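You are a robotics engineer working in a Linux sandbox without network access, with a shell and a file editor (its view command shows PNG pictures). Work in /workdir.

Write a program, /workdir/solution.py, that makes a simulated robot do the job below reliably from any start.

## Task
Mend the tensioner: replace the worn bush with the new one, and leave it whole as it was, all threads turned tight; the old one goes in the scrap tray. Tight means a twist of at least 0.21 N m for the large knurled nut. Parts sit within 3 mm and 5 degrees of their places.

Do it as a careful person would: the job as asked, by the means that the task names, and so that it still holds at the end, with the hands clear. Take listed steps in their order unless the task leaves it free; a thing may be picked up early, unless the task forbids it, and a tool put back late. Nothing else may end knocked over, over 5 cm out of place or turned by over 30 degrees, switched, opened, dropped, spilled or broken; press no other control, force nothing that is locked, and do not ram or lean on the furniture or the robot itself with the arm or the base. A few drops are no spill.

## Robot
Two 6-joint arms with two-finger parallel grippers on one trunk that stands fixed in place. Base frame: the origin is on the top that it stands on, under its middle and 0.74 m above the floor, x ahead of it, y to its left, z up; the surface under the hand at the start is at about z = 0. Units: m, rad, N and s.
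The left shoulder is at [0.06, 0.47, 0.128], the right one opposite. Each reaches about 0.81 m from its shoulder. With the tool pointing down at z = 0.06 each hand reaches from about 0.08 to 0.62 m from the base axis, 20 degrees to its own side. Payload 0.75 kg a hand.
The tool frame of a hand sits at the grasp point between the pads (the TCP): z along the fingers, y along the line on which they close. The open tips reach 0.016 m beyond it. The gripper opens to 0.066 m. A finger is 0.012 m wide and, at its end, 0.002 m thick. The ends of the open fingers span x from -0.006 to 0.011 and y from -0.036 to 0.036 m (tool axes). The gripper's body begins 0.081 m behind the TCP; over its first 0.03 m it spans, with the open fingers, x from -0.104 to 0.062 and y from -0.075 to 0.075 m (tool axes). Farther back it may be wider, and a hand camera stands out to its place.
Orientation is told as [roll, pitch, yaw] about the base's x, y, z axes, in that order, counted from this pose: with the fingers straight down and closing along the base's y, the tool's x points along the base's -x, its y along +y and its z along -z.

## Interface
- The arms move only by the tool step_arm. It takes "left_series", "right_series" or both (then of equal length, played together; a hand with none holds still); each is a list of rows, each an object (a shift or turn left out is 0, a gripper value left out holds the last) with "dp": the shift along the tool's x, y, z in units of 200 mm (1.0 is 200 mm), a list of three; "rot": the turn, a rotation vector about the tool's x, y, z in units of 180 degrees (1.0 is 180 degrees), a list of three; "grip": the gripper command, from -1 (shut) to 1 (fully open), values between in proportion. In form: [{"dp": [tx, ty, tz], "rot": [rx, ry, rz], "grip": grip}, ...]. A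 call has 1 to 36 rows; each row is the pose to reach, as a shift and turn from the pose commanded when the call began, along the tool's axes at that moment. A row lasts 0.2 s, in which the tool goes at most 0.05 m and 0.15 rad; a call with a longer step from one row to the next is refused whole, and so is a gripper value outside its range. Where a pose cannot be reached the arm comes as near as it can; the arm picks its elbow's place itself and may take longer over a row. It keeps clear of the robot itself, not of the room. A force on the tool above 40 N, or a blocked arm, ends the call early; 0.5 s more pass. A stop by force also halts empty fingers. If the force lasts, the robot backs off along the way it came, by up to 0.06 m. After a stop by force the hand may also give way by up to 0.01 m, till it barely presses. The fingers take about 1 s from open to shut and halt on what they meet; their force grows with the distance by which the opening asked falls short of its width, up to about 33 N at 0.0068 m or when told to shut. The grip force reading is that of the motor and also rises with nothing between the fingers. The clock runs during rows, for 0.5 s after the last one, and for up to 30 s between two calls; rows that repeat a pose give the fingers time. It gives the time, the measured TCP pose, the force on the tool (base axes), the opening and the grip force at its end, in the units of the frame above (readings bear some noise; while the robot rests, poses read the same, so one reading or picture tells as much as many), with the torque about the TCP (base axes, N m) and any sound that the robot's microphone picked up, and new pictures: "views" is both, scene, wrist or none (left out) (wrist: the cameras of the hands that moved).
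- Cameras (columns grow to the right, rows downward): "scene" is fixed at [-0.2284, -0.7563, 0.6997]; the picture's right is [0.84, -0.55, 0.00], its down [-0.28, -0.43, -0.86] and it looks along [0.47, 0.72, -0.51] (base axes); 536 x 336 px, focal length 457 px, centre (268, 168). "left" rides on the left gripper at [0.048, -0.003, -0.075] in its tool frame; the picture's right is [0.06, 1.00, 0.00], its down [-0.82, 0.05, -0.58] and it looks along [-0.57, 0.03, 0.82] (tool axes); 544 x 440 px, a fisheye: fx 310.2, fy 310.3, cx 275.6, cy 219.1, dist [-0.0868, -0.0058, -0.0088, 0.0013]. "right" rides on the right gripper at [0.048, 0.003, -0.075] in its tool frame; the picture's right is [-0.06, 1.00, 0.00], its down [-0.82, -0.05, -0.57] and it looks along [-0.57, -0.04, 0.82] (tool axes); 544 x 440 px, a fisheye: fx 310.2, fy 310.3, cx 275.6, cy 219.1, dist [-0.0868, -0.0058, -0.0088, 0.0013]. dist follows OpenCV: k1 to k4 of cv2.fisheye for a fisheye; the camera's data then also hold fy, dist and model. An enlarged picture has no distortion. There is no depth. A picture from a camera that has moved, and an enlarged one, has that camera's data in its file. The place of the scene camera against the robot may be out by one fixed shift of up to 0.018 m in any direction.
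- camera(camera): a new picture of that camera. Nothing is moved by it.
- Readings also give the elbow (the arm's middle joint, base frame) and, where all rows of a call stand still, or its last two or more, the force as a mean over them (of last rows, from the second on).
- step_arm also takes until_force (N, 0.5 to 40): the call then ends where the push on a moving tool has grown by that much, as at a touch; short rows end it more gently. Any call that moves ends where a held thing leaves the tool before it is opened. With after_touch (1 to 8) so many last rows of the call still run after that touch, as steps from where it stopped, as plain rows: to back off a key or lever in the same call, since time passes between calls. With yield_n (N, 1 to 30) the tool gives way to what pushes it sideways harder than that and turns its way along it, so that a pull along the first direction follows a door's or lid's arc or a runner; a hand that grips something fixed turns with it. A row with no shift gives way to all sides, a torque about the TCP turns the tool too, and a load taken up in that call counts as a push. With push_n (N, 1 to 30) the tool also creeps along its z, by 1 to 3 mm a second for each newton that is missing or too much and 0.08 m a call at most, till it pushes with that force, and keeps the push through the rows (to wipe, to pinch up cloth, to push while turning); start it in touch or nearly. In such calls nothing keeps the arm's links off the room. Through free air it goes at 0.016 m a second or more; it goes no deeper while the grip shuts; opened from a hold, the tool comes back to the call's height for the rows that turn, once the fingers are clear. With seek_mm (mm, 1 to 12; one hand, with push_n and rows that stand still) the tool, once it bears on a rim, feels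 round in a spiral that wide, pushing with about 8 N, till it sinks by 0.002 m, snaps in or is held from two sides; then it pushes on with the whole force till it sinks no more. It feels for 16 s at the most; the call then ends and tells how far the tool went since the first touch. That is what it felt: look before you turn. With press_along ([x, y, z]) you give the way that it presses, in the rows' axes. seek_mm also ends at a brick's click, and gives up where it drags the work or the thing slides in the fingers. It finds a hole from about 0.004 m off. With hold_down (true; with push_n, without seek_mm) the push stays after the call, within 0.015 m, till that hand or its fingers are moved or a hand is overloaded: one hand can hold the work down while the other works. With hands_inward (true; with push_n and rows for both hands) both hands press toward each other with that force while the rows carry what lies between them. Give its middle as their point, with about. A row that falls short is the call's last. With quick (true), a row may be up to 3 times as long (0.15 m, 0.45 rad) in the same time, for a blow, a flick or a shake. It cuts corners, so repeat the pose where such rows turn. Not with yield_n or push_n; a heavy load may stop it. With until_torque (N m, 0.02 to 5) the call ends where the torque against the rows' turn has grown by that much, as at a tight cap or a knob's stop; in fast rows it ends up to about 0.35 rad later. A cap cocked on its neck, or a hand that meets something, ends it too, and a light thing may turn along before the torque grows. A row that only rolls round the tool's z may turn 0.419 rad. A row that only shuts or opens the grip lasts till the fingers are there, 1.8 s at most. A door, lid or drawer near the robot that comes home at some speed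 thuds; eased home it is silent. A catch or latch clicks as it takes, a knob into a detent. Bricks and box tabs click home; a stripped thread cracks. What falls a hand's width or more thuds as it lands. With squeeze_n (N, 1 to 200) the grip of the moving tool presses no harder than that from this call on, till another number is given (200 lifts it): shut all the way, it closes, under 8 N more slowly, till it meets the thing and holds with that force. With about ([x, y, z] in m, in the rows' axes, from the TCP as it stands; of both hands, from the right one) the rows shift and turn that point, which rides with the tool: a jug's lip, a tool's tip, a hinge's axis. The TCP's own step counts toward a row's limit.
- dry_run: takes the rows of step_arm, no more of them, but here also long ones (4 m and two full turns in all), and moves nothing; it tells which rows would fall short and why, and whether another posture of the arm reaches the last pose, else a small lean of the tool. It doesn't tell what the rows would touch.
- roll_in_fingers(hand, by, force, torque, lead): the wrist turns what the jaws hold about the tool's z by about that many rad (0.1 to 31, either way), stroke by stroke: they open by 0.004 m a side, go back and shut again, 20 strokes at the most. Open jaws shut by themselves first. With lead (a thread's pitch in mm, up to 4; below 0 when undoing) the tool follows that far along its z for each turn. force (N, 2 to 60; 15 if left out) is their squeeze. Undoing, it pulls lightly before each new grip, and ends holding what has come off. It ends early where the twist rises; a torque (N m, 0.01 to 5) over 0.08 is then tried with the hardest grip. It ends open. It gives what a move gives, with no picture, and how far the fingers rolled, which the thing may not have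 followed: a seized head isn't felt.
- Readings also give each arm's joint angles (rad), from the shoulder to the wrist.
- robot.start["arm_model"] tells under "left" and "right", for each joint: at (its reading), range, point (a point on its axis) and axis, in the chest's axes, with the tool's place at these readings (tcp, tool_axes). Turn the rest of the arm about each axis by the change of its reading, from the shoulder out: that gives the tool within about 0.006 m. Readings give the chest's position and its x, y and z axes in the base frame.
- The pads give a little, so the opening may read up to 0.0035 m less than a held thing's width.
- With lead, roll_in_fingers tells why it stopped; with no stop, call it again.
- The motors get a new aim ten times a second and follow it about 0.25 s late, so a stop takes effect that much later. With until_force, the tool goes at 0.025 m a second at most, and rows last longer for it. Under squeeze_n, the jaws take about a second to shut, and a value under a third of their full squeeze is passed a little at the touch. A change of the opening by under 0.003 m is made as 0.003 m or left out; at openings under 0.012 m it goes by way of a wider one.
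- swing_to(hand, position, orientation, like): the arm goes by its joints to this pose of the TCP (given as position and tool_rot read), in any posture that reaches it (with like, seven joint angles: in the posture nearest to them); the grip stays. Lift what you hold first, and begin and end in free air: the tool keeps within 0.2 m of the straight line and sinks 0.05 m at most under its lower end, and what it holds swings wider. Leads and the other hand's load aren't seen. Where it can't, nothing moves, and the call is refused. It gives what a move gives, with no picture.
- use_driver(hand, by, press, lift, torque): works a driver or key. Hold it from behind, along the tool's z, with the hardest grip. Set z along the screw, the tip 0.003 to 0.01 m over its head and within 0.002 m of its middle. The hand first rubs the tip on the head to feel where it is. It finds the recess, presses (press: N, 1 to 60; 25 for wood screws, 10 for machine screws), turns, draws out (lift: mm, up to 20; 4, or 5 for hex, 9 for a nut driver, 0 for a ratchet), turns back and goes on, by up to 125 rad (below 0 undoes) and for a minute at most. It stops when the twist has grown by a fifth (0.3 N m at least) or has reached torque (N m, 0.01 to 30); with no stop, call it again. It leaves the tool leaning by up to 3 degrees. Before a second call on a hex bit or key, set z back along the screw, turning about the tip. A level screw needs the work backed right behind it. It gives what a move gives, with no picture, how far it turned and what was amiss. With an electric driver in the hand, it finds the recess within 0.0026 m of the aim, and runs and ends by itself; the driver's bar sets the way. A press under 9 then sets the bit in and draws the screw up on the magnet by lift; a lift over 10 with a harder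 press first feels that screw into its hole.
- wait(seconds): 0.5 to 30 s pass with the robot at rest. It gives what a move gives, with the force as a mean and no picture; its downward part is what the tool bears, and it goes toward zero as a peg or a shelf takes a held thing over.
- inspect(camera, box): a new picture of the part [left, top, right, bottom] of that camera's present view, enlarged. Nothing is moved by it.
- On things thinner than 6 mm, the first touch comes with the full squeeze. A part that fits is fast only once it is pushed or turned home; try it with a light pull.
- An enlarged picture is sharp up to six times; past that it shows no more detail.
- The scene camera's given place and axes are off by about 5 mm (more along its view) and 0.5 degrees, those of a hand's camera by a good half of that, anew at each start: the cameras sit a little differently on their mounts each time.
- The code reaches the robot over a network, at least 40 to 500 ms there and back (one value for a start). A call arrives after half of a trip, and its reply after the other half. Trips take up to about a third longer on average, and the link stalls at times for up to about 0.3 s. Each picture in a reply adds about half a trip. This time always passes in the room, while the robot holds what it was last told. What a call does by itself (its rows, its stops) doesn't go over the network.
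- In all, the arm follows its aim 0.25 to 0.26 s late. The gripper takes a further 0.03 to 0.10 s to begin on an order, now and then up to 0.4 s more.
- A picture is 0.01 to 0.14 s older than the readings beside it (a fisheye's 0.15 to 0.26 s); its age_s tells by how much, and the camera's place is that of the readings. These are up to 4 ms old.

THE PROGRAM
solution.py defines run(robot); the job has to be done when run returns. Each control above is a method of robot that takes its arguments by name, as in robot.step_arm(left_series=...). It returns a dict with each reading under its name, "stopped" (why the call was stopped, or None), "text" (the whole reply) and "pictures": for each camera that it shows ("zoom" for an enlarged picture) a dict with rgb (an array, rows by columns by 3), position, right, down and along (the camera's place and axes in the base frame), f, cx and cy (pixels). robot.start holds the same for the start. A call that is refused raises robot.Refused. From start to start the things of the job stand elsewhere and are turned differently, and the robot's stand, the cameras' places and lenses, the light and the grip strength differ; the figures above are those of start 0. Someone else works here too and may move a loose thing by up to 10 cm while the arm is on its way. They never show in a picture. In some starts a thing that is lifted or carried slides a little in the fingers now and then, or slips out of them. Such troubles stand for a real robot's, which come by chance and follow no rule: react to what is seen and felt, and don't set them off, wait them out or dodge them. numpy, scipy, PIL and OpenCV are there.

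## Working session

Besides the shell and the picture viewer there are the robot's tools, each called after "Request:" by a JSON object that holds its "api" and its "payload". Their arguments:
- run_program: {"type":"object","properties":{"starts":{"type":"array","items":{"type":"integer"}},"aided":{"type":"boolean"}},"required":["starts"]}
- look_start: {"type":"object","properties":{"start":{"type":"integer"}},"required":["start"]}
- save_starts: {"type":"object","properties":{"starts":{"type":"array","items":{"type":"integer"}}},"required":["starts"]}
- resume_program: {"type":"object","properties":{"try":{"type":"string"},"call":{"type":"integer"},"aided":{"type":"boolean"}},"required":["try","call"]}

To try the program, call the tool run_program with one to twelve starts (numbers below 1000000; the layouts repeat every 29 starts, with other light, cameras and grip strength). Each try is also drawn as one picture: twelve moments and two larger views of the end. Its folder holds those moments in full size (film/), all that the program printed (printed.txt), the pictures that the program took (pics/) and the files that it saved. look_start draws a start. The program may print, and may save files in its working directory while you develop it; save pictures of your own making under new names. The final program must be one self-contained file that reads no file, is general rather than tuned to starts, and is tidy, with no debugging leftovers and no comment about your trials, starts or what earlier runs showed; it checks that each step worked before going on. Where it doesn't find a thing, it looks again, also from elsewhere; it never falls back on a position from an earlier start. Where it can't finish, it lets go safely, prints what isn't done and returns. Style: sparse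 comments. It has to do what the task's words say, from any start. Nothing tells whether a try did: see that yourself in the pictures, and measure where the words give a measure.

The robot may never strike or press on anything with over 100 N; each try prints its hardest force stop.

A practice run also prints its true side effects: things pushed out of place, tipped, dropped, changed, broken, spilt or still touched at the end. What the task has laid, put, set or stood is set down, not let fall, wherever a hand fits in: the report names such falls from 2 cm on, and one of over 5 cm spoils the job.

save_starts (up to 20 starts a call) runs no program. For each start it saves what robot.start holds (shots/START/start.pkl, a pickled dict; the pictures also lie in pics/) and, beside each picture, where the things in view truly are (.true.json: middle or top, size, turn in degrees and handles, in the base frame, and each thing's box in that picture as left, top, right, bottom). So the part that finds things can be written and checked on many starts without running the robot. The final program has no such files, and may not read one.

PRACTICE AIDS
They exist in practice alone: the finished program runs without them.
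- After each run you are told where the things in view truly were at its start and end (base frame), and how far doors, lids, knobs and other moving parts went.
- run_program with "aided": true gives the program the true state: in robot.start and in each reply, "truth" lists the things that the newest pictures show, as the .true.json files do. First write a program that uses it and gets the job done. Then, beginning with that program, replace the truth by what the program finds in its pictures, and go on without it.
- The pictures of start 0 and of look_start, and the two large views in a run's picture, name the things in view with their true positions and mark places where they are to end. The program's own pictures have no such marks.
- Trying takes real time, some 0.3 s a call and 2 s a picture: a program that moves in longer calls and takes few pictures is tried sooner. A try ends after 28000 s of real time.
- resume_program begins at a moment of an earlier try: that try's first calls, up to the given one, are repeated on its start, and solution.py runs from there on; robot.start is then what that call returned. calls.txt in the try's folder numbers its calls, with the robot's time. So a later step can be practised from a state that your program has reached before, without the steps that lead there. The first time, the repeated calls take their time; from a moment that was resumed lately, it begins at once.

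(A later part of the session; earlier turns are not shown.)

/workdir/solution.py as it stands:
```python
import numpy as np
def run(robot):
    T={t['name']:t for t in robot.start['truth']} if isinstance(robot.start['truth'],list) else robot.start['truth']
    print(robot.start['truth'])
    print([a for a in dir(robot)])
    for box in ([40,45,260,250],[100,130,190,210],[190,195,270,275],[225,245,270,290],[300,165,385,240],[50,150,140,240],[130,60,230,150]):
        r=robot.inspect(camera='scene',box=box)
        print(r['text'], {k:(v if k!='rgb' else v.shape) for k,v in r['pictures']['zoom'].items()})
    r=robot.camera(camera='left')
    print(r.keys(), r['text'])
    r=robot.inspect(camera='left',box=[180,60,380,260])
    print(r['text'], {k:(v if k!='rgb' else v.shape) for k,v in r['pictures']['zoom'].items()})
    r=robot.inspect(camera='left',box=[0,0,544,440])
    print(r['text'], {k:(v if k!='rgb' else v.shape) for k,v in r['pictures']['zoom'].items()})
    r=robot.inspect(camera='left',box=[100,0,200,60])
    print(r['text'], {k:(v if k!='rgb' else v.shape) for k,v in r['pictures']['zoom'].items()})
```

```bash
cd /workdir; ls -R runs/004_start14; head -c 2500 runs/004_start14/printed.txt; cat runs/004_start14/calls.txt; python3 -c "
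import cv2,glob,numpy as np
f=sorted(glob.glob('runs/004_start14/pics/*zoom*.png'))
print(f)
ims=[cv2.imread(x) for x in f[:6]]
cv2.imwrite('pics/a.png',np.vstack([np.hstack(ims[:3]),np.hstack(ims[3:6])]))
"
```

```text
runs/004_start14:
calls.txt
film
film.png
pics
printed.txt
solution.py

runs/004_start14/film:
00_0s.png
01_0s.png
02_0s.png
03_0s.png
04_0s.png
05_0s.png
06_1s.png
07_1s.png
08_1s.png
09_1s.png
10_1s.png
11_1s.png

runs/004_start14/pics:
000_left.json
000_left.png
000_right.json
000_right.png
000_scene.json
000_scene.png
001_zoom.json
001_zoom.png
002_zoom.json
002_zoom.png
003_zoom.json
003_zoom.png
004_zoom.json
004_zoom.png
005_zoom.json
005_zoom.png
006_zoom.json
006_zoom.png
007_zoom.json
007_zoom.png
008_left.json
008_left.png
009_zoom.json
009_zoom.png
010_zoom.json
010_zoom.png
011_zoom.json
011_zoom.png
[{'name': 'jockey pulley', 'centre': [0.26, 0.09, 0.037], 'size': [0.058, 0.058, 0.026], 'yaw': -90.0, 'tilt': 0, 'foot_top_z': [0.024, 0.05]}, {'name': 'new bush', 'centre': [0.161, 0.098, 0.017], 'size': [0.032, 0.032, 0.033], 'yaw': 56.0, 'tilt': 0, 'foot_top_z': [0.0, 0.033]}, {'name': 'steel end collar', 'centre': [0.26, 0.09, 0.065], 'size': [0.03, 0.03, 0.01], 'yaw': -90.0, 'tilt': 0, 'foot_top_z': [0.06, 0.07]}, {'name': 'large knurled nut', 'centre': [0.26, 0.09, 0.077], 'size': [0.032, 0.032, 0.014], 'yaw': -90.0, 'tilt': 0, 'foot_top_z': [0.07, 0.084]}, {'name': 'worn bush', 'centre': [0.26, 0.09, 0.043], 'size': [0.032, 0.032, 0.033], 'yaw': -90.0, 'tilt': 0, 'foot_top_z': [0.026, 0.059]}, {'name': 'scrap tray', 'top': [0.233, -0.179, 0.004], 'size': [0.124, 0.104], 'yaw': -55.0}, {'name': 'scrap tray', 'centre': [0.233, -0.179, 0.015], 'size': [0.13, 0.11, 0.03], 'yaw': -55.0, 'tilt': 0, 'foot_top_z': [0.0, 0.03]}, {'name': 'leaflet',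 'centre': [0.518, 0.124, 0.133], 'size': [0.42, 0.193, 0.265], 'yaw': -78.0, 'tilt': 0, 'foot_top_z': [0.0, 0.265]}, {'name': 'axle grease tin', 'centre': [0.65, 0.56, 0.035], 'size': [0.083, 0.083, 0.07], 'yaw': -5.0, 'tilt': 0, 'foot_top_z': [0.0, 0.07]}]
['Refused', '__class__', '__delattr__', '__dict__', '__dir__', '__doc__', '__eq__', '__firstlineno__', '__format__', '__ge__', '__getattr__', '__getattribute__', '__getstate__', '__gt__', '__hash__', '__init__', '__init_subclass__', '__le__', '__lt__', '__module__', '__ne__', '__new__', '__reduce__', '__reduce_ex__', '__repr__', '__setattr__', '__sizeof__', '__static_attributes__', '__str__', '__subclasshook__', '__weakref__', '_answer', '_n', 'start']
1.64 times; it has an f, cx and cy of its own {'position': array([-0.3692,  0.378 ,  0.6801]), 'right': array([-0.5165, -0.8563,  0.    ]), 'down': array([-0.5019,  0.3028, -0.8102]), 'along': array([ 0.6937, -0.4185, -0.5862]), 'f': 756.5, 'cx': 439.3, 'cy': 201.6, 'age_s': 0.082, 'rgb': (336, 536, 3)}
4.20 times; it has an f, cx and cy of its own {'position': array([-0.3692,  0.378 ,  0.6801]), 'right': array([-0.5165, -0.8563,  0.    ]), 'down': array([-0.5019,  0.3028, -0.8102]), 'along': array([ 0.6937, -0.4185, -0.5862]), 'f': 1938.6, 'cx': 784.6, 'cy': 159.6, 'age_s': 0.058, 'rgb': (336, 536, 3)}
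4.20 times; it has an f, cx and cy of its own {'position': array([-0.3692,  0.378 ,  0.6801]), 'right': array([-0.5165, -0.8563,  0.    ]), 'down': array([-0.5019,  0.3028, -0.8102]), 'along': array([ 0.6937, -0.1 0.1 s inspect
2 0.2 s inspect
3 0.2 s inspect
4 0.3 s inspect
5 0.5 s inspect
6 0.6 s inspect
7 0.7 s inspect
8 0.8 s camera
9 0.9 s inspect
10 1.0 s inspect
11 1.1 s inspect
['runs/004_start14/pics/001_zoom.png', 'runs/004_start14/pics/002_zoom.png', 'runs/004_start14/pics/003_zoom.png', 'runs/004_start14/pics/004_zoom.png', 'runs/004_start14/pics/005_zoom.png', 'runs/004_start14/pics/006_zoom.png', 'runs/004_start14/pics/007_zoom.png', 'runs/004_start14/pics/009_zoom.png', 'runs/004_start14/pics/010_zoom.png', 'runs/004_start14/pics/011_zoom.png']
```

View /workdir/pics/a.png

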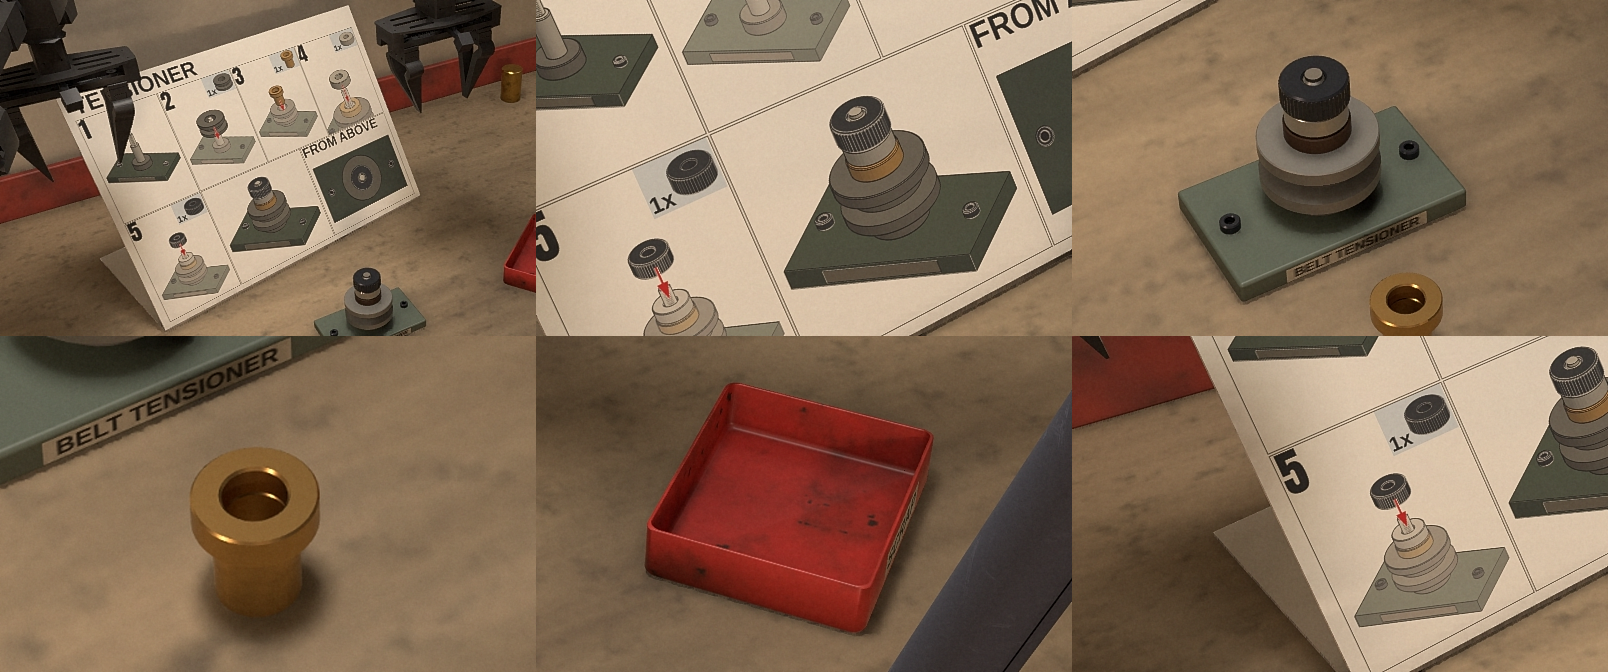

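```bash
cd /workdir; cat > devlib.py <<'E'
import numpy as np, pickle, os
from scipy.spatial.transform import Rotation as Rot
np.set_printoptions(precision=4, suppress=True, linewidth=200)
R0=np.diag([-1.,1,-1])
def rpy(r): return Rot.from_euler('xyz',r).as_matrix()@R0
class Rec:
    def __init__(s,robot):
        s.r=robot; s.start=robot.start; s.Refused=robot.Refused; s.log=[('start',{},robot.start)]; s.last=dict(robot.start)
    def __getattr__(s,n):
        def f(**k):
            r=getattr(s.r,n)(**k); s.log.append((n,k,r))
            if 'left_position' in r or 'right_position' in r: s.last.update(r)
            return r
        return f
    def save(s,name='log.pkl'): pickle.dump(s.log,open(name,'wb'))
def pose(rb,h): return np.array(rb.last[h+'_position']), rpy(rb.last[h+'_tool_rot'])
def rel(rb,h,d,w=(0,0,0),step=0.03,grip=None,hold=0,**k):
    p,R=pose(rb,h); d=R.T@np.array(d,float); w=R.T@np.array(w,float)
    n=int(max(1,np.ceil(np.linalg.norm(d)/step),np.ceil(np.linalg.norm(w)/0.12)))
    rows=[dict(dp=list(d*i/n/0.2),rot=list(w*i/n/np.pi)) for i in list(range(1,n+1))+[n]*hold]
    if grip is not None:
        for r in rows: r['grip']=grip
    return rb.step_arm(**{h+'_series':rows},**k)
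def goto(rb,h,p,R,it=1,**k):
    for i in range(it):
        p0,Rr=pose(rb,h)
        r=rel(rb,h,np.array(p)-p0,Rot.from_matrix(R@Rr.T).as_rotvec(),**k)
        p0,Rr=pose(rb,h)
        print('  goto err mm',(p0-p)*1e3,'deg',np.degrees(Rot.from_matrix(Rr@R.T).as_rotvec()),'F',r[h+'_wrist_force'],r['stopped'])
    return r
def truth(r): return {t['name']:t for t in r['truth']}
E
cat > exp.py <<'E'
def run(robot):
    rb=Rec(robot); T=truth(robot.start)
    print(os.getcwd())
    c=np.array(T['jockey pulley']['centre']); c[2]=0
    h='left'
    r=goto(rb,h,c+[0,0,0.2],R0,it=3); print(r['text'])
    rb.camera(camera=h)
    for z in (0.15,0.12):
        goto(rb,h,c+[0,0,z],R0,it=3)
        rb.camera(camera=h)
        rb.inspect(camera=h,box=[176,40,376,240])
    for d in ([1,0,0],[1,0,0],[1,0,0],[1,0,0],[1,0,0],[1,0,0],[-1,0,0],[-1,0,0],[-1,0,0],[-1,0,0],[-1,0,0],[-1,0,0],[-1,0,0],[-1,0,0],[0,1,0],[0,1,0],[0,1,0],[0,1,0],[0,1,0],[0,-1,0],[0,-1,0],[0,-1,0],[0,-1,0],[0,-1,0],[0,0,1],[0,0,1],[0,0,1],[0,0,1],[0,0,1],[0,0,1],[0,0,-1],[0,0,-1],[0,0,-1],[0,0,-1],[0,0,-1],[0,0,-1]):
        r=rel(rb,h,np.array(d)*0.002)
        print(d,(pose(rb,h)[0]-c)*1e3,r['left_tool_rot'],r['left_joint angles'],r['left_wrist_force'],r['time_s'])
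    for yaw in (-0.8,-1.6,0.8,0):
        goto(rb,h,c+[0,0,0.12],rpy([0,0,yaw]),it=2)
        print(rb.last['left_joint angles'])
        rb.camera(camera=h)
        rb.inspect(camera=h,box=[176,40,376,240])
    for g in (0.5,0,-0.5,-1):
        r=rel(rb,h,[0,0,0],grip=g); print(g,r['left_gripper_width'],r['left_grasp_force'],r['time_s'])
        rb.camera(camera=h)
    rb.inspect(camera=h,box=[226,100,326,200])
    rb.save()
E
cat devlib.py exp.py > solution.py
```

```text
(no output)
```

Request:
{"api": "run_program", "payload": {"starts": [14], "aided": true}}

```text
start 14: the program ran to its end; ended at 56 s after 75 calls; force stops 0; side effects: none; picture: runs/005_start14/film.png
truly, at the start (base frame, m): jockey pulley middle [0.26, 0.09, 0.037], turned -90.0 degrees; new bush middle [0.161, 0.098, 0.017], turned 56.0 degrees; steel end collar middle [0.26, 0.09, 0.065], turned -90.0 degrees; large knurled nut middle [0.26, 0.09, 0.077], turned -90.0 degrees; worn bush middle [0.26, 0.09, 0.043], turned -90.0 degrees; scrap tray top [0.233, -0.179, 0.004], turned -55.0 degrees; scrap tray middle [0.233, -0.179, 0.015], turned -55.0 degrees; leaflet middle [0.518, 0.124, 0.133], turned -78.0 degrees; axle grease tin middle [0.65, 0.56, 0.035], turned -5.0 degrees
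truly, at the end (base frame, m): jockey pulley middle [0.26, 0.09, 0.037], turned -90.0 degrees; new bush middle [0.161, 0.098, 0.017], turned 56.0 degrees; steel end collar middle [0.26, 0.09, 0.065], turned -90.0 degrees; large knurled nut middle [0.26, 0.09, 0.077], turned -90.0 degrees; worn bush middle [0.26, 0.09, 0.043], turned -90.0 degrees; scrap tray top [0.233, -0.179, 0.004], turned -55.0 degrees; leaflet middle [0.518, 0.124, 0.133], turned -78.0 degrees; scrap tray middle [0.233, -0.179, 0.015], turned -55.0 degrees
02, 0.002, 0.002] [1.093, 0.265, 0.0, 1.588, 0.002, 1.29, 1.093] [-3.5, 7.1, -1.4] 27.8
[0, 0, 1] [ -5.4   3.3 119.4] [0.004, 0.002, 0.002] [1.094, 0.267, 0.0, 1.583, 0.002, 1.297, 1.094] [-3.2, 7.1, -2.1] 28.6
[0, 0, 1] [ -5.3   2.5 121. ] [0.002, 0.002, 0.002] [1.094, 0.267, 0.0, 1.578, 0.002, 1.302, 1.094] [-3.6, 6.6, -2.3] 29.3
[0, 0, 1] [ -5.6   3.  121.1] [0.005, 0.003, 0.002] [1.094, 0.267, 0.0, 1.576, 0.002, 1.306, 1.094] [-3.5, 5.5, -2.4] 30.1
[0, 0, 1] [ -5.5   3.  123. ] [0.007, 0.005, 0.002] [1.094, 0.267, 0.0, 1.571, 0.002, 1.312, 1.094] [-2.9, 5.5, -2.4] 30.9
[0, 0, 1] [ -5.5   2.9 124.5] [0.009, 0.005, 0.002] [1.094, 0.267, 0.0, 1.566, 0.002, 1.321, 1.094] [-2.1, 4.4, -3.2] 31.6
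[0, 0, 1] [ -5.5   2.9 125.8] [0.01, 0.007, 0.002] [1.094, 0.267, 0.0, 1.56, 0.002, 1.326, 1.094] [-1.5, 3.3, -2.7] 32.4
[0, 0, -1] [ -5.5   2.8 126. ] [0.011, 0.005, 0.002] [1.094, 0.267, 0.0, 1.559, 0.002, 1.326, 1.094] [-0.3, 0.7, 0.4] 33.2
[0, 0, -1] [ -4.9   1.7 126.2] [0.005, 0.003, 0.002] [1.094, 0.267, 0.0, 1.559, 0.002, 1.321, 1.094] [0.4, -1.2, 1.4] 33.9
[0, 0, -1] [ -4.5   0.8 126. ] [0.0, 0.002, 0.002] [1.094, 0.267, 0.0, 1.56, 0.002, 1.316, 1.094] [0.7, -0.6, 2.5] 34.7
[0, 0, -1] [ -4.2   0.4 124.8] [-0.003, 0.0, 0.002] [1.094, 0.267, 0.0, 1.564, 0.002, 1.309, 1.094] [1.8, -0.5, 3.2] 35.4
[0, 0, -1] [ -4.3   0.4 123.5] [-0.005, -0.002, 0.002] [1.094, 0.267, 0.0, 1.569, 0.002, 1.302, 1.094] [0.9, -0.2, 3.1] 36.2
[0, 0, -1] [ -4.6   0.9 121.6] [-0.003, 0.0, 0.002] [1.094, 0.267, 0.0, 1.574, 0.002, 1.297, 1.094] [-0.9, -0.9, 3.3] 37.0
  goto err mm [-3.1  1.3 -3.6] deg [ 0.4511  0.3579 -0.0576] F [-2.5, 4.7, -0.3] None
  goto err mm [-0.8 -1.  -0.4] deg [ 0.2019 -0.0439 -0.2294] F [-2.8, 6.1, -1.6] None
[1.089, 0.284, 0.0, 1.557, -0.002, 1.304, 0.286]
  goto err mm [ 2.2 -0.4 -0.1] deg [-0.2291  0.0067  0.    ] F [1.9, -2.5, 0.9] None
  goto err mm [ 2.3  0.5 -1.5] deg [-0.1112  0.1179 -0.0001] F [2.6, -5.0, 1.8] None
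[1.08, 0.284, 0.0, 1.56, 0.002, 1.299, -0.522]
  goto err mm [ 0.   1.  -1.4] deg [0.4849 0.0884 0.0583] F [-0.3, 1.1, -1.2] None
  goto err mm [ 0.3  0.5 -1.4] deg [0.2431 0.0039 0.1721] F [1.6, -3.3, -1.0] None
[1.087, 0.284, 0.0, 1.56, -0.002, 1.302, 1.888]
  goto err mm [-1.4 -0.2 -2.2] deg [0.     0.2292 0.    ] F [1.6, -1.7, -3.3] None
  goto err mm [-1.5  0.2 -1. ] deg [ 0.1723  0.2862 -0.1723] F [0.4, 0.1, -3.9] None
[1.089, 0.283, 0.0, 1.56, 0.003, 1.304, 1.084]
0.5 0.05 0.1 52.4
0 0.0328 0.0 53.4
-0.5 0.016 0.1 54.5
-1 0.0 25.6 55.6
```

```bash
cd /workdir; ls runs/005_start14 runs/005_start14/pics | tr '\n' ' '; head -56 runs/005_start14/printed.txt; cat > mont.py <<'E'
import cv2,sys,numpy as np
def mont(ims,cols,out,scale=1.0,labels=None):
    H=max(i.shape[0] for i in ims);W=max(i.shape[1] for i in ims)
    o=[]
    for k,i in enumerate(ims):
        c=np.zeros((H,W,3),np.uint8); c[:i.shape[0],:i.shape[1]]=i
        if scale!=1: c=cv2.resize(c,None,fx=scale,fy=scale,interpolation=cv2.INTER_AREA if scale<1 else cv2.INTER_CUBIC)
        if labels: cv2.putText(c,str(labels[k]),(3,14),0,0.5,(0,255,255),1)
        o.append(c)
    while len(o)%cols: o.append(o[0]*0)
    cv2.imwrite(out,np.vstack([np.hstack(o[i:i+cols]) for i in range(0,len(o),cols)]))
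if __name__=='__main__':
    fs=sys.argv[3:]
    mont([cv2.imread(f) for f in fs],int(sys.argv[1]),'/workdir/pics/a.png',float(sys.argv[2]),[f.split('/')[-1][:-4] for f in fs])
E
python3 mont.py 3 0.9 $(ls runs/005_start14/pics/*.png | grep -v 000_ | head -6)
```

```text
runs/005_start14: calls.txt film film.png log.pkl pics printed.txt solution.py  runs/005_start14/pics: 000_left.json 000_left.png 000_right.json 000_right.png 000_scene.json 000_scene.png 004_left.json 004_left.png 009_left.json 009_left.png 010_zoom.json 010_zoom.png 014_left.json 014_left.png 015_zoom.json 015_zoom.png 060_left.json 060_left.png 061_zoom.json 061_zoom.png 065_left.json 065_left.png 066_zoom.json 066_zoom.png 070_left.json 070_left.png 071_zoom.json 071_zoom.png 074_left.json 074_left.png 075_zoom.json 075_zoom.png 077_left.json 077_left.png 080_left.json 080_left.png 082_left.json 082_left.png 084_left.json 084_left.png 085_zoom.json 085_zoom.png /workdir/runs/005_start14
  goto err mm [-0.7  2.3 -0.9] deg [ 0.4008 -0.1156 -0.2861] F [-3.7, 7.2, -2.4] None
  goto err mm [ 0.7 -0.3  0.8] deg [ 0.1153 -0.2862  0.2868] F [-3.1, 6.9, -2.6] None
  goto err mm [ 0.7 -0.5  0.8] deg [ 0.1153 -0.2862  0.2868] F [-0.8, 3.4, -0.3] None
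time_s: 4.1
left_position: [0.2607, 0.0895, 0.2008]
left_tool_rot: [0.002, -0.005, 0.005]
left_wrist_force: [-0.8, 3.4, -0.3]
left_torque: [0.15, 0.15, 0.0]
left_gripper_width: 0.066
left_grasp_force: 0.0
left_joint angles: [1.087, 0.244, 0.0, 1.342, -0.003, 1.557, 1.091]
left_elbow: [0.1201, 0.355, 0.405]
right_position: [0.3467, -0.0661, 0.2455]
right_tool_rot: [-0.012, 0.009, 0.004]
right_wrist_force: [4.0, 6.8, 4.4]
right_torque: [-0.13, 0.07, -0.01]
right_gripper_width: 0.066
right_grasp_force: 0.0
right_joint angles: [0.953, 0.586, 0.0, 0.644, 0.002, 1.927, 0.949]
right_elbow: [0.185, -0.2941, 0.345]
left joints allow a turn about the tool's z of: [4.014, -1.92]
chest position: [-0.0001, 0.0001, 0.1279]
chest axes: [[1.0, 0.0, 0.0], [0.0, 1.0, 0.0], [0.0, 0.0, 1.0]]
  goto err mm [-0.5 -1.2  3.5] deg [-0.5157  0.0005 -0.1146] F [0.0, -0.3, 2.3] None
  goto err mm [-0.3 -1.2 -1.6] deg [-0.1717  0.1148 -0.1717] F [-0.7, 1.1, 3.0] None
  goto err mm [-0.1 -1.  -1.8] deg [-0.1144  0.1148 -0.1718] F [-0.3, -1.1, 2.0] None
  goto err mm [0.  0.2 2.1] deg [0.2291 0.1148 0.1144] F [-0.7, 0.1, 2.6] None
  goto err mm [ 1.5  0.4 -1.1] deg [ 0.1146 -0.4011  0.0004] F [0.2, -1.6, 3.0] None
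  goto err mm [ 0.8  0.6 -2. ] deg [ 0.1144 -0.172  -0.1144] F [-0.6, 0.7, 0.8] None
[1, 0, 0] [  0.8   0.7 117.9] [0.002, -0.003, -0.002] [1.086, 0.281, 0.0, 1.566, -0.003, 1.295, 1.084] [-0.8, 2.2, 0.7] 10.3
[1, 0, 0] [  1.5   1.2 118.2] [0.004, -0.003, -0.004] [1.084, 0.283, 0.0, 1.564, -0.003, 1.297, 1.082] [-3.7, 7.8, -1.3] 11.1
[1, 0, 0] [  2.8   1.8 118. ] [0.005, -0.001, -0.002] [1.08, 0.284, 0.0, 1.564, -0.003, 1.299, 1.079] [-2.6, 4.4, -0.2] 11.8
[1, 0, 0] [  5.    2.2 118. ] [0.004, -0.001, -0.002] [1.075, 0.286, 0.0, 1.56, -0.003, 1.299, 1.075] [-5.0, 6.7, -1.6] 12.6
[1, 0, 0] [  6.9   2.1 117.8] [0.004, -0.001, -0.002] [1.072, 0.29, 0.0, 1.555, -0.003, 1.3, 1.07] [-4.1, 7.4, -1.1] 13.4
[1, 0, 0] [  9.    2.  118.1] [0.004, -0.001, -0.002] [1.068, 0.291, 0.0, 1.55, -0.003, 1.302, 1.066] [-4.8, 8.2, -1.6] 14.1
[-1, 0, 0] [  9.    1.9 118.1] [0.004, -0.001, -0.002] [1.068, 0.291, 0.0, 1.55, -0.003, 1.302, 1.066] [-1.8, 3.1, -1.1] 14.9
[-1, 0, 0] [  9.    1.9 118.1] [0.004, -0.001, -0.002] [1.068, 0.291, 0.0, 1.55, -0.003, 1.302, 1.066] [-0.4, 0.6, 1.7] 15.7
[-1, 0, 0] [  7.4   1.7 116.9] [0.005, -0.002, 0.002] [1.072, 0.291, 0.0, 1.553, -0.003, 1.3, 1.072] [1.8, -3.3, 2.6] 16.4
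[-1, 0, 0] [  5.    1.4 116. ] [0.007, 0.0, 0.002] [1.077, 0.291, 0.0, 1.557, -0.003, 1.3, 1.077] [1.4, -3.3, 0.3] 17.2
[-1, 0, 0] [  2.2   0.9 115. ] [0.011, 0.002, 0.0] [1.082, 0.291, 0.0, 1.56, -0.003, 1.299, 1.082] [3.0, -5.8, 1.0] 17.9
[-1, 0, 0] [  0.9   0.9 114.4] [0.012, 0.002, 0.0] [1.086, 0.291, 0.0, 1.562, -0.003, 1.299, 1.086] [3.9, -6.4, -0.4] 18.7
[-1, 0, 0] [ -1.    1.9 112.2] [0.014, 0.009, 0.002] [1.086, 0.291, 0.0, 1.571, 0.002, 1.297, 1.086] [4.7, -8.1, 0.6] 19.4
[-1, 0, 0] [ -3.6   0.9 111.8] [0.016, 0.009, 0.002] [1.093, 0.291, 0.0, 1.573, 0.002, 1.297, 1.093] [5.8, -7.9, 0.2] 20.2
[0, 1, 0] [ -4.6   2.8 110.5] [0.019, 0.01, 0.002] [1.093, 0.288, 0.0, 1.581, 0.002, 1.293, 1.093] [5.4, -10.5, 0.0] 21.0
[0, 1, 0] [ -5.1   3.9 110.1] [0.019, 0.01, 0.0] [1.093, 0.284, 0.0, 1.588, 0.002, 1.29, 1.093] [4.0, -9.2, -0.2] 21.7
[0, 1, 0] [ -6.    5.4 110.9] [0.017, 0.011, -0.002] [1.093, 0.278, 0.0, 1.595, 0.002, 1.288, 1.091] [5.5, -9.8, -1.1] 22.5
[0, 1, 0] [ -5.9   7.7 111. ] [0.019, 0.01, -0.002] [1.091, 0.272, 0.0, 1.604, 0.002, 1.286, 1.087] [4.2, -9.4, -0.8] 23.3
[0, 1, 0] [ -6.8   9.5 110.8] [0.017, 0.01, -0.002] [1.089, 0.265, 0.0, 1.614, 0.002, 1.283, 1.087] [5.2, -8.6, -0.3] 24.0
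[0, -1, 0] [ -6.8   9.5 111.1] [0.017, 0.009, -0.002] [1.089, 0.265, 0.0, 1.614, 0.002, 1.283, 1.087] [1.8, -2.3, -3.6] 24.8
[0, -1, 0] [ -6.6   9.  111.4] [0.015, 0.009, -0.002] [1.089, 0.265, 0.0, 1.613, 0.002, 1.283, 1.087] [-2.0, 0.8, -2.8] 25.5
[0, -1, 0] [ -5.8   7.5 114.2] [0.012, 0.007, -0.002] [1.089, 0.265, 0.0, 1.604, 0.002, 1.286, 1.087] [-2.5, 3.8, -3.5] 26.3
[0, -1, 0] [ -4.8   6.2 116. ] [0.007, 0.004, 0.0] [1.089, 0.265, 0.0, 1.597, 0.002, 1.288, 1.089] [-2.2, 5.2, -2.7] 27.1
[0, -1, 0] [ -4.9   3.7 118. ] [0.002, 0.002, 0.002] [1.093, 0.265, 0.0, 1.588, 0.002, 1.29, 1.093] [-3.5, 7.1, -1.4] 27.8
[0, 0, 1] [ -5.4   3.3 119.4] [0.004, 0.002, 0.002] [1.094, 0.267, 0.0, 1.583, 0.002, 1.297, 1.094] [-3.2, 7.1, -2.1] 28.6
[0, 0, 1] [ -5.3   2.5 121. ] [0.002, 0.002, 0.002] [1.094, 0.267, 0.0, 1.578, 0.002, 1.302, 1.094] [-3.6, 6.6, -2.3] 29.3
```

View /workdir/pics/a.png

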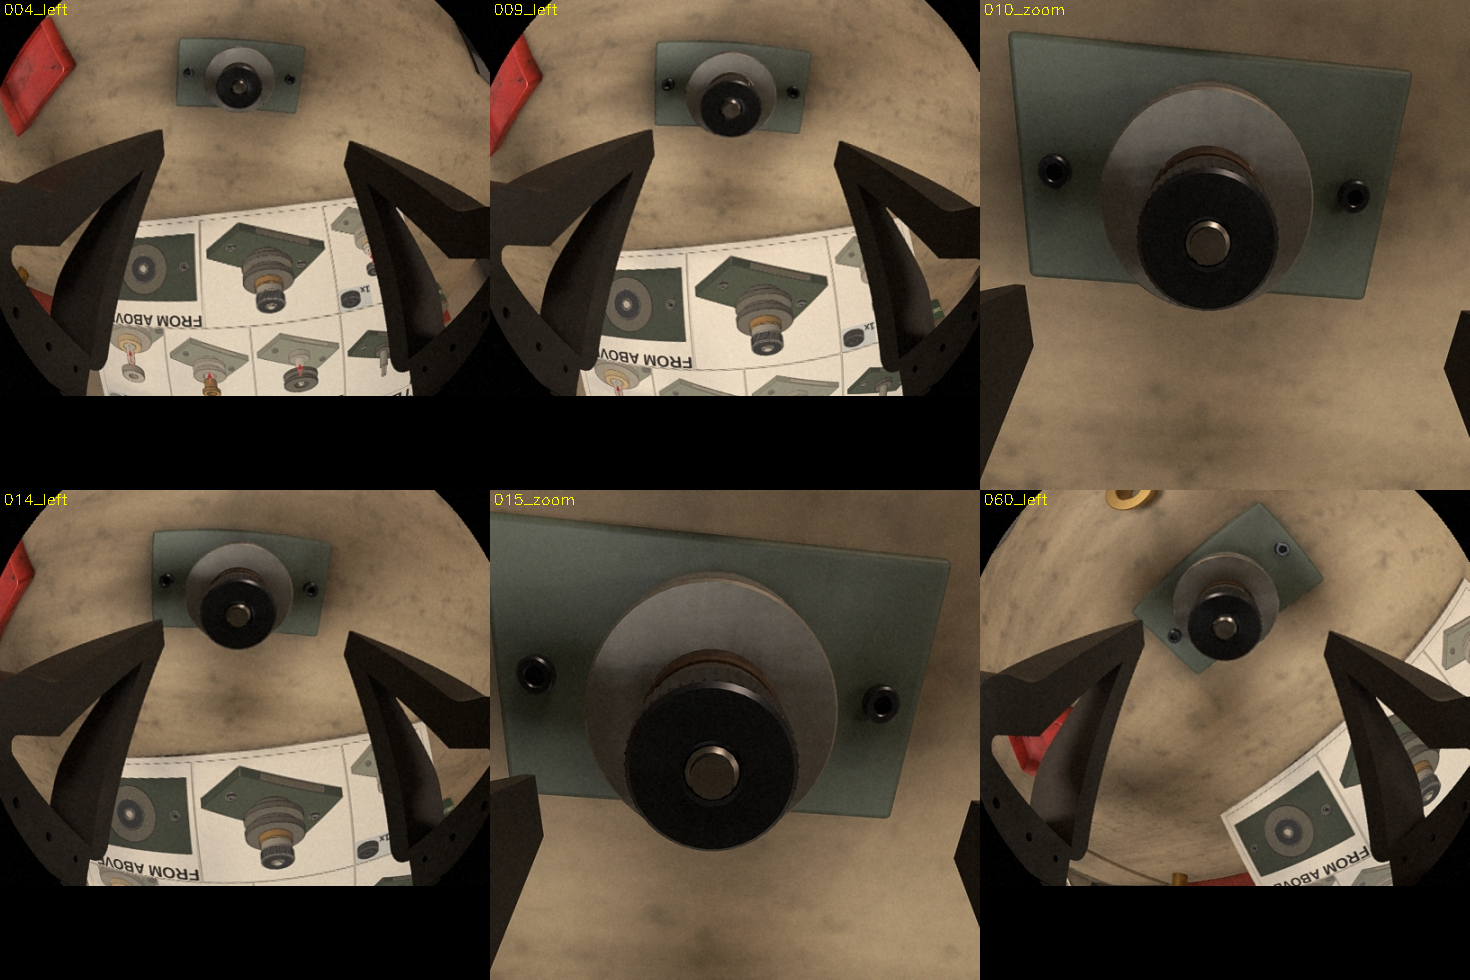

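```bash
cd /workdir
cat > geo0.py <<'E'
import cv2,json,numpy as np
def rect(fn,z,c,half=0.075,res=0.00025):
    j=json.load(open(fn[:-4]+'.json')); im=cv2.imread(fn)
    n=int(2*half/res); g=(np.arange(n)-n/2)*res
    X,Y=np.meshgrid(-g,-g,indexing='ij')
    P=np.stack([X+c[0],Y+c[1],X*0+z],-1)-j['position']
    d=P@j['along']; u=j['f']*(P@j['right'])/d+j['cx']; v=j['f']*(P@j['down'])/d+j['cy']
    o=cv2.remap(im,u.astype('f4'),v.astype('f4'),cv2.INTER_CUBIC)
    o=np.clip(o*1.5,0,255).astype('u1')
    for k in range(-7,8):
        q=int(n/2+k*0.01/res); o[q,::4]=(0,255,255); o[::4,q]=(0,255,255)
    return o
cv2.imwrite('pics/a.png',np.hstack([rect('runs/004_start14/pics/003_zoom.png',z,(0.26,0.09)) for z in (0.012,0.05)]+[cv2.resize(cv2.imread('runs/004_start14/pics/003_zoom.png')[40:240,170:330],(480,600),interpolation=cv2.INTER_CUBIC)]))
E
python3 geo0.py
```

```text
(no output)
```

View /workdir/pics/a.png

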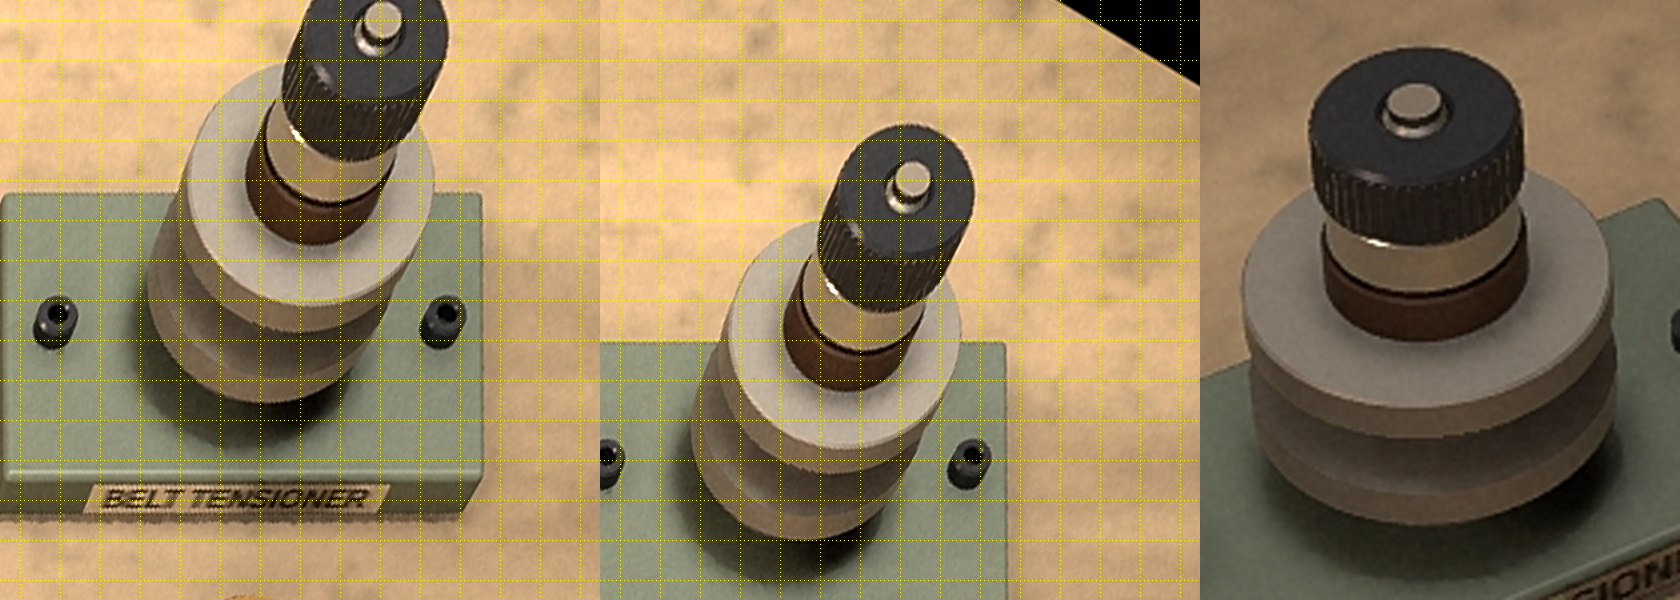

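```bash
cd /workdir; cat > vis.py <<'E'
import numpy as np, cv2, pickle
from scipy.spatial.transform import Rotation as Rot
np.set_printoptions(precision=3, suppress=True, linewidth=200)
def rv(w): return Rot.from_rotvec(w).as_matrix()
def logm(R): return Rot.from_matrix(R).as_rotvec()
R0=np.diag([-1.,1,-1])
def rpy(r): return Rot.from_euler('xyz',r).as_matrix()@R0
class View:
    def __init__(s,pic):
        s.rgb=pic['rgb']; s.p=np.array(pic['position'],float)
        u,_,v=np.linalg.svd(np.column_stack([pic['right'],pic['down'],pic['along']])); s.R=u@v
        s.f=np.array([pic['f'],pic.get('fy',pic['f'])]); s.c=np.array([pic['cx'],pic['cy']])-0.5
        s.k=pic.get('dist'); s.h,s.w=s.rgb.shape[:2]
        s.img=cv2.GaussianBlur(np.log(s.rgb.astype('f4')+8),(0,0),0.8)
    def px(s,C):
        if s.k is None: return C[...,:2]/np.maximum(C[...,2:],1e-6)*s.f+s.c
        r=np.linalg.norm(C[...,:2],axis=-1,keepdims=True)+1e-12; t=np.arctan2(r,C[...,2:]); k=s.k
        return C[...,:2]/r*t*(1+t*t*(k[0]+t*t*(k[1]+t*t*(k[2]+t*t*k[3]))))*s.f+s.c
    def ray(s,uv):
        d=(np.asarray(uv,float)-s.c)/s.f
        if s.k is None:
            v=np.concatenate([d,np.ones(d.shape[:-1]+(1,))],-1); return v/np.linalg.norm(v,axis=-1,keepdims=True)
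        r=np.linalg.norm(d,axis=-1,keepdims=True)+1e-12; t=r.copy(); k=s.k
        for _ in range(12): t=np.minimum(r/(1+t*t*(k[0]+t*t*(k[1]+t*t*(k[2]+t*t*k[3])))),1.45)
        return np.concatenate([d/r*np.sin(t),np.cos(t)],-1)
    def sample(s,uv,img=None):
        return cv2.remap(s.img if img is None else img,uv[...,0].astype('f4'),uv[...,1].astype('f4'),cv2.INTER_LINEAR,borderMode=cv2.BORDER_REPLICATE)
def circle(r,z,n=72,c=(0,0)):
    a=np.arange(n)*2*np.pi/n
    return np.column_stack([c[0]+r*np.cos(a),c[1]+r*np.sin(a),0*a+z]),np.column_stack([-np.sin(a),np.cos(a),0*a])
def hidden(P,eye,cyls,m=0.0005):
    out=np.zeros(len(P),bool); D=eye-P
    for r,z0,z1 in cyls:
        t0=np.maximum((z0-P[:,2])/D[:,2],0); t1=(z1-P[:,2])/D[:,2]
        t=np.clip(-(P[:,:2]*D[:,:2]).sum(1)/((D[:,:2]**2).sum(1)+1e-12),t0,np.maximum(t1,t0))
        out|=(t1>1e-4)&(np.linalg.norm(P[:,:2]+t[:,None]*D[:,:2],axis=1)<r+m)
    return out
def tens_model(eye,par):
    Ps=[];Ts=[];G=[]
    hx,hy,zt,rp,rn,rs,zs=par
    for ax,sg in ((0,1),(0,-1),(1,1),(1,-1)):
        h=(hx,hy); n=36 if ax==0 else 24
        P=np.zeros((n,3)); P[:,ax]=sg*h[ax]; P[:,1-ax]=np.linspace(-1,1,n)*(h[1-ax]-0.004); P[:,2]=zt if eye[ax]*sg<h[ax] else 0
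        T=np.zeros((n,3)); T[:,1-ax]=1; Ps.append(P);Ts.append(T);G.append(np.zeros(n))
    for g,(r,z,zb) in enumerate(((rp,0.0495,0.024),(rn,0.0832,0.0708),(rs,zs,None))):
        P,T=circle(r,z)
        if zb is not None:
            far=(P[:,:2]*(eye[:2]-P[:,:2])).sum(1)<0
            P=P[far];T=T[far]
        Ps.append(P);Ts.append(T);G.append(np.zeros(len(P))+g+1)
    P,T,G=np.vstack(Ps),np.vstack(Ts),np.concatenate(G)
    ok=~np.where(G==0,hidden(P,eye,[(0.029,0.024,0.05),(0.016,0.05,0.084)],0.002),np.where(G==1,hidden(P,eye,[(0.016,0.05,0.084)],0.002),False))
    return P[ok],T[ok],G[ok]
def edges(v,uv,n,reach):
    k=np.arange(-reach-1,reach+1.01,0.5)
    pr=v.sample(uv[:,None]+k[None,:,None]*n[:,None])
    g=np.linalg.norm(pr[:,3:-1]-pr[:,1:-3],axis=2); kk=k[2:-2]
    i=np.clip(np.argmax(g*(1-0.5*(kk/reach)**2),1),1,len(kk)-2); j=np.arange(len(uv))
    a,b,c=g[j,i-1],g[j,i],g[j,i+1]
    off=kk[i]+0.5*np.clip(0.5*(a-c)/np.minimum(a-2*b+c,-1e-6),-1,1)
    return off,b
def fit(v,R,t,model,reaches,block=None):
    # object->camera: C=R P+t
    for reach in reaches:
        P,T,G=model(-R.T@t); C=P@R.T+t; uv=v.px(C)
        d=v.px(C+T@R.T*1e-4)-uv; n=np.column_stack([d[:,1],-d[:,0]]); n/=np.linalg.norm(n,axis=1,keepdims=True)
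        ok=(uv>3).all(1)&(uv<[v.w-4,v.h-4]).all(1)
        if block: ok&=~block(C)
        P,G,uv,n=P[ok],G[ok],uv[ok],n[ok]
        off,g=edges(v,uv,n,reach); tgt=(uv*n).sum(1)+off
        w0=np.minimum(g/0.1,1)
        for it in range(6):
            Q=P@R.T; C=Q+t; u=(v.px(C)*n).sum(1); e=tgt-u
            J3=np.column_stack([((v.px(C+1e-6*a)*n).sum(1)-u)/1e-6 for a in np.eye(3)])
            J=np.hstack([J3,np.cross(Q,J3)])
            sc=max(0.5,reach*0.6**(it+1))
            w=w0/(1+(e/sc)**2)
            x=np.linalg.solve(J.T@(J*w[:,None])+np.diag([1e4]*3+[1e2]*3),J.T@(w*e))
            t=t+x[:3]; R=rv(x[3:])@R
    return R,t,dict(uv=uv+n*off[:,None],m=v.px(P@R.T+t),e=e,G=G,n=n,g=g)
def draw(v,info,gain=1.6):
    im=np.clip(v.rgb[...,::-1]*gain,0,255).astype('u1').copy()
    for p,e in zip(info['m'],info['e']): cv2.circle(im,tuple(np.round(p*16).astype(int)),16,(0,255,0) if abs(e)<1 else (0,0,255),-1,cv2.LINE_AA,4)
    return im
E
cat > an1.py <<'E'
from vis import *
from mont import mont
log=pickle.load(open('runs/005_start14/log.pkl','rb'))
c=np.array([0.26,0.09,0]); ims=[]
par=(0.035,0.06,0.0115,0.0289,0.0158,0.0040,0.087)
for n,k,r in log:
    if 'left_position' in r: last=r
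    if n=='camera':
        v=View(r['pictures']['left']); R=v.R.T; t=R@(c-v.p)
        R,t,info=fit(v,R,t,lambda e:tens_model(e,par),[20,20,14,10,6,4,3,3]); Rl,tl=R,t
    elif n=='inspect' and k['box'][0]==176:
        v=View(r['pictures']['zoom'])
        R,t,info=fit(v,Rl,tl,lambda e:tens_model(e,par),[6,4,3,3,3])
    else: continue
    Rc=R.T; pc=c-R.T@t
    dR=Rc@v.R.T; tcp=np.array(last['left_position']); tt=pc+dR@(tcp-v.p)
    print(n,tcp,last['left_tool_rot'][2],'rot err',np.degrees(logm(dR)),'tool',np.degrees(rpy(last['left_tool_rot']).T@logm(dR)),'cam',(pc-v.p)*1e3,'tcp',(tt-tcp)*1e3,[round(float(np.median(info['e'][info['G']==g])),2) for g in range(4)])
    ims.append(draw(v,info))
mont(ims[1:13],4,'pics/a.png',0.75)
E
python3 an1.py
```

```text
camera [0.261 0.089 0.201] 0.005 rot err [ 4.601 -1.397  1.942] tool [-4.603 -1.416 -1.922] cam [ -5.812 -15.384  -2.701] tcp [-4.25  -7.869 -0.996] [-0.02, 0.62, 1.35, 0.0]
camera [0.26  0.089 0.148] -0.003 rot err [ 4.373 -1.351  2.147] tool [-4.373 -1.343 -2.153] cam [ -2.728 -12.605  -2.44 ] tcp [-1.205 -5.18  -0.87 ] [-0.01, -0.27, 0.19, 0.52]
inspect [0.26  0.089 0.148] -0.003 rot err [ 4.384 -1.563  1.909] tool [-4.385 -1.554 -1.915] cam [ -3.737 -12.605  -1.761] tcp [-1.917 -5.368 -0.015] [0.04, -0.41, 0.39, 0.11]
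camera [0.261 0.091 0.118] -0.002 rot err [ 2.977 -2.674  1.881] tool [-2.988 -2.665 -1.877] cam [-5.764 -6.504 -3.095] tcp [-2.517 -1.087 -0.531] [0.01, 0.34, 1.0, -0.38]
inspect [0.261 0.091 0.118] -0.002 rot err [ 3.138 -2.761  1.354] tool [-3.147 -2.752 -1.35 ] cam [-6.004 -6.595 -2.92 ] tcp [-2.599 -1.426 -0.27 ] [0.03, 1.06, -0.07, 0.26]
camera [0.259 0.089 0.12 ] -0.804 rot err [1.338 2.321 1.954] tool [ 0.747  2.58  -1.945] cam [ 5.906 -3.241  0.912] tcp [ 3.896 -0.324 -1.176] [-0.03, -0.16, -0.03, -0.9]
inspect [0.259 0.089 0.12 ] -0.804 rot err [1.305 2.171 1.652] tool [ 0.661  2.451 -1.643] cam [ 5.809 -2.867  1.753] tcp [ 3.84  -0.172 -0.232] [-0.0, -0.42, -0.53, -1.21]
camera [0.262 0.09  0.118] -1.6 rot err [1.278 1.51  0.953] tool [ 1.544  1.231 -0.959] cam [ 0.642 -2.217  0.501] tcp [-0.544 -0.539 -0.567] [0.07, -0.13, 0.02, -0.81]
inspect [0.262 0.09  0.118] -1.6 rot err [1.036 1.19  1.563] tool [ 1.216  0.998 -1.567] cam [-0.628 -2.01  -0.382] tcp [-0.885 -0.633 -1.259] [0.05, 0.74, -0.63, -0.89]
camera [0.26  0.09  0.119] 0.803 rot err [ 5.547 -0.051  0.963] tool [-3.819 -4.024 -0.964] cam [  4.617 -10.445  -4.264] tcp [ 4.012 -2.923 -0.374] [0.01, 0.62, -0.72, -0.32]
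inspect [0.26  0.09  0.119] 0.803 rot err [ 5.568 -0.536  1.09 ] tool [-3.485 -4.375 -1.093] cam [  3.728 -10.418  -5.054] tcp [ 3.645 -2.801 -0.885] [-0.01, -0.08, -0.08, -0.6]
camera [0.259 0.09  0.119] -0.003 rot err [ 2.663 -2.447  1.911] tool [-2.661 -2.433 -1.931] cam [-5.287 -5.166 -2.831] tcp [-2.339 -0.143 -0.509] [0.03, 0.36, 0.82, 0.77]
inspect [0.259 0.09  0.119] -0.003 rot err [ 2.385 -2.947  0.88 ] tool [-2.389 -2.937 -0.901] cam [-6.611 -3.609 -2.923] tcp [-2.927  0.183 -0.211] [-0.03, 0.84, 0.5, 0.12]
camera [0.259 0.09  0.119] -0.004 rot err [1.387 2.302 1.695] tool [-1.375  2.311 -1.693] cam [10.669 -0.52   1.358] tcp [ 7.515  2.653 -0.369] [-0.02, -0.22, -0.0, -0.68]
camera [0.259 0.09  0.119] -0.004 rot err [ 2.083 -2.624  1.984] tool [-2.085 -2.61  -2.   ] cam [-5.944 -3.365 -2.732] tcp [-2.763  0.983 -0.32 ] [-0.02, -0.04, 0.34, 0.39]
camera [0.259 0.09  0.12 ] -0.004 rot err [ 2.209 -3.351  0.963] tool [-2.22  -3.34  -0.974] cam [-7.645 -3.038 -3.597] tcp [-3.445  0.602 -0.566] [0.08, -0.42, -0.26, 0.14]
camera [0.259 0.09  0.12 ] -0.005 rot err [1.235 2.879 1.645] tool [-1.217  2.889 -1.641] cam [12.642  0.059  1.652] tcp [ 8.731  2.982 -0.529] [-0.05, -0.07, -0.14, -1.89]
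```

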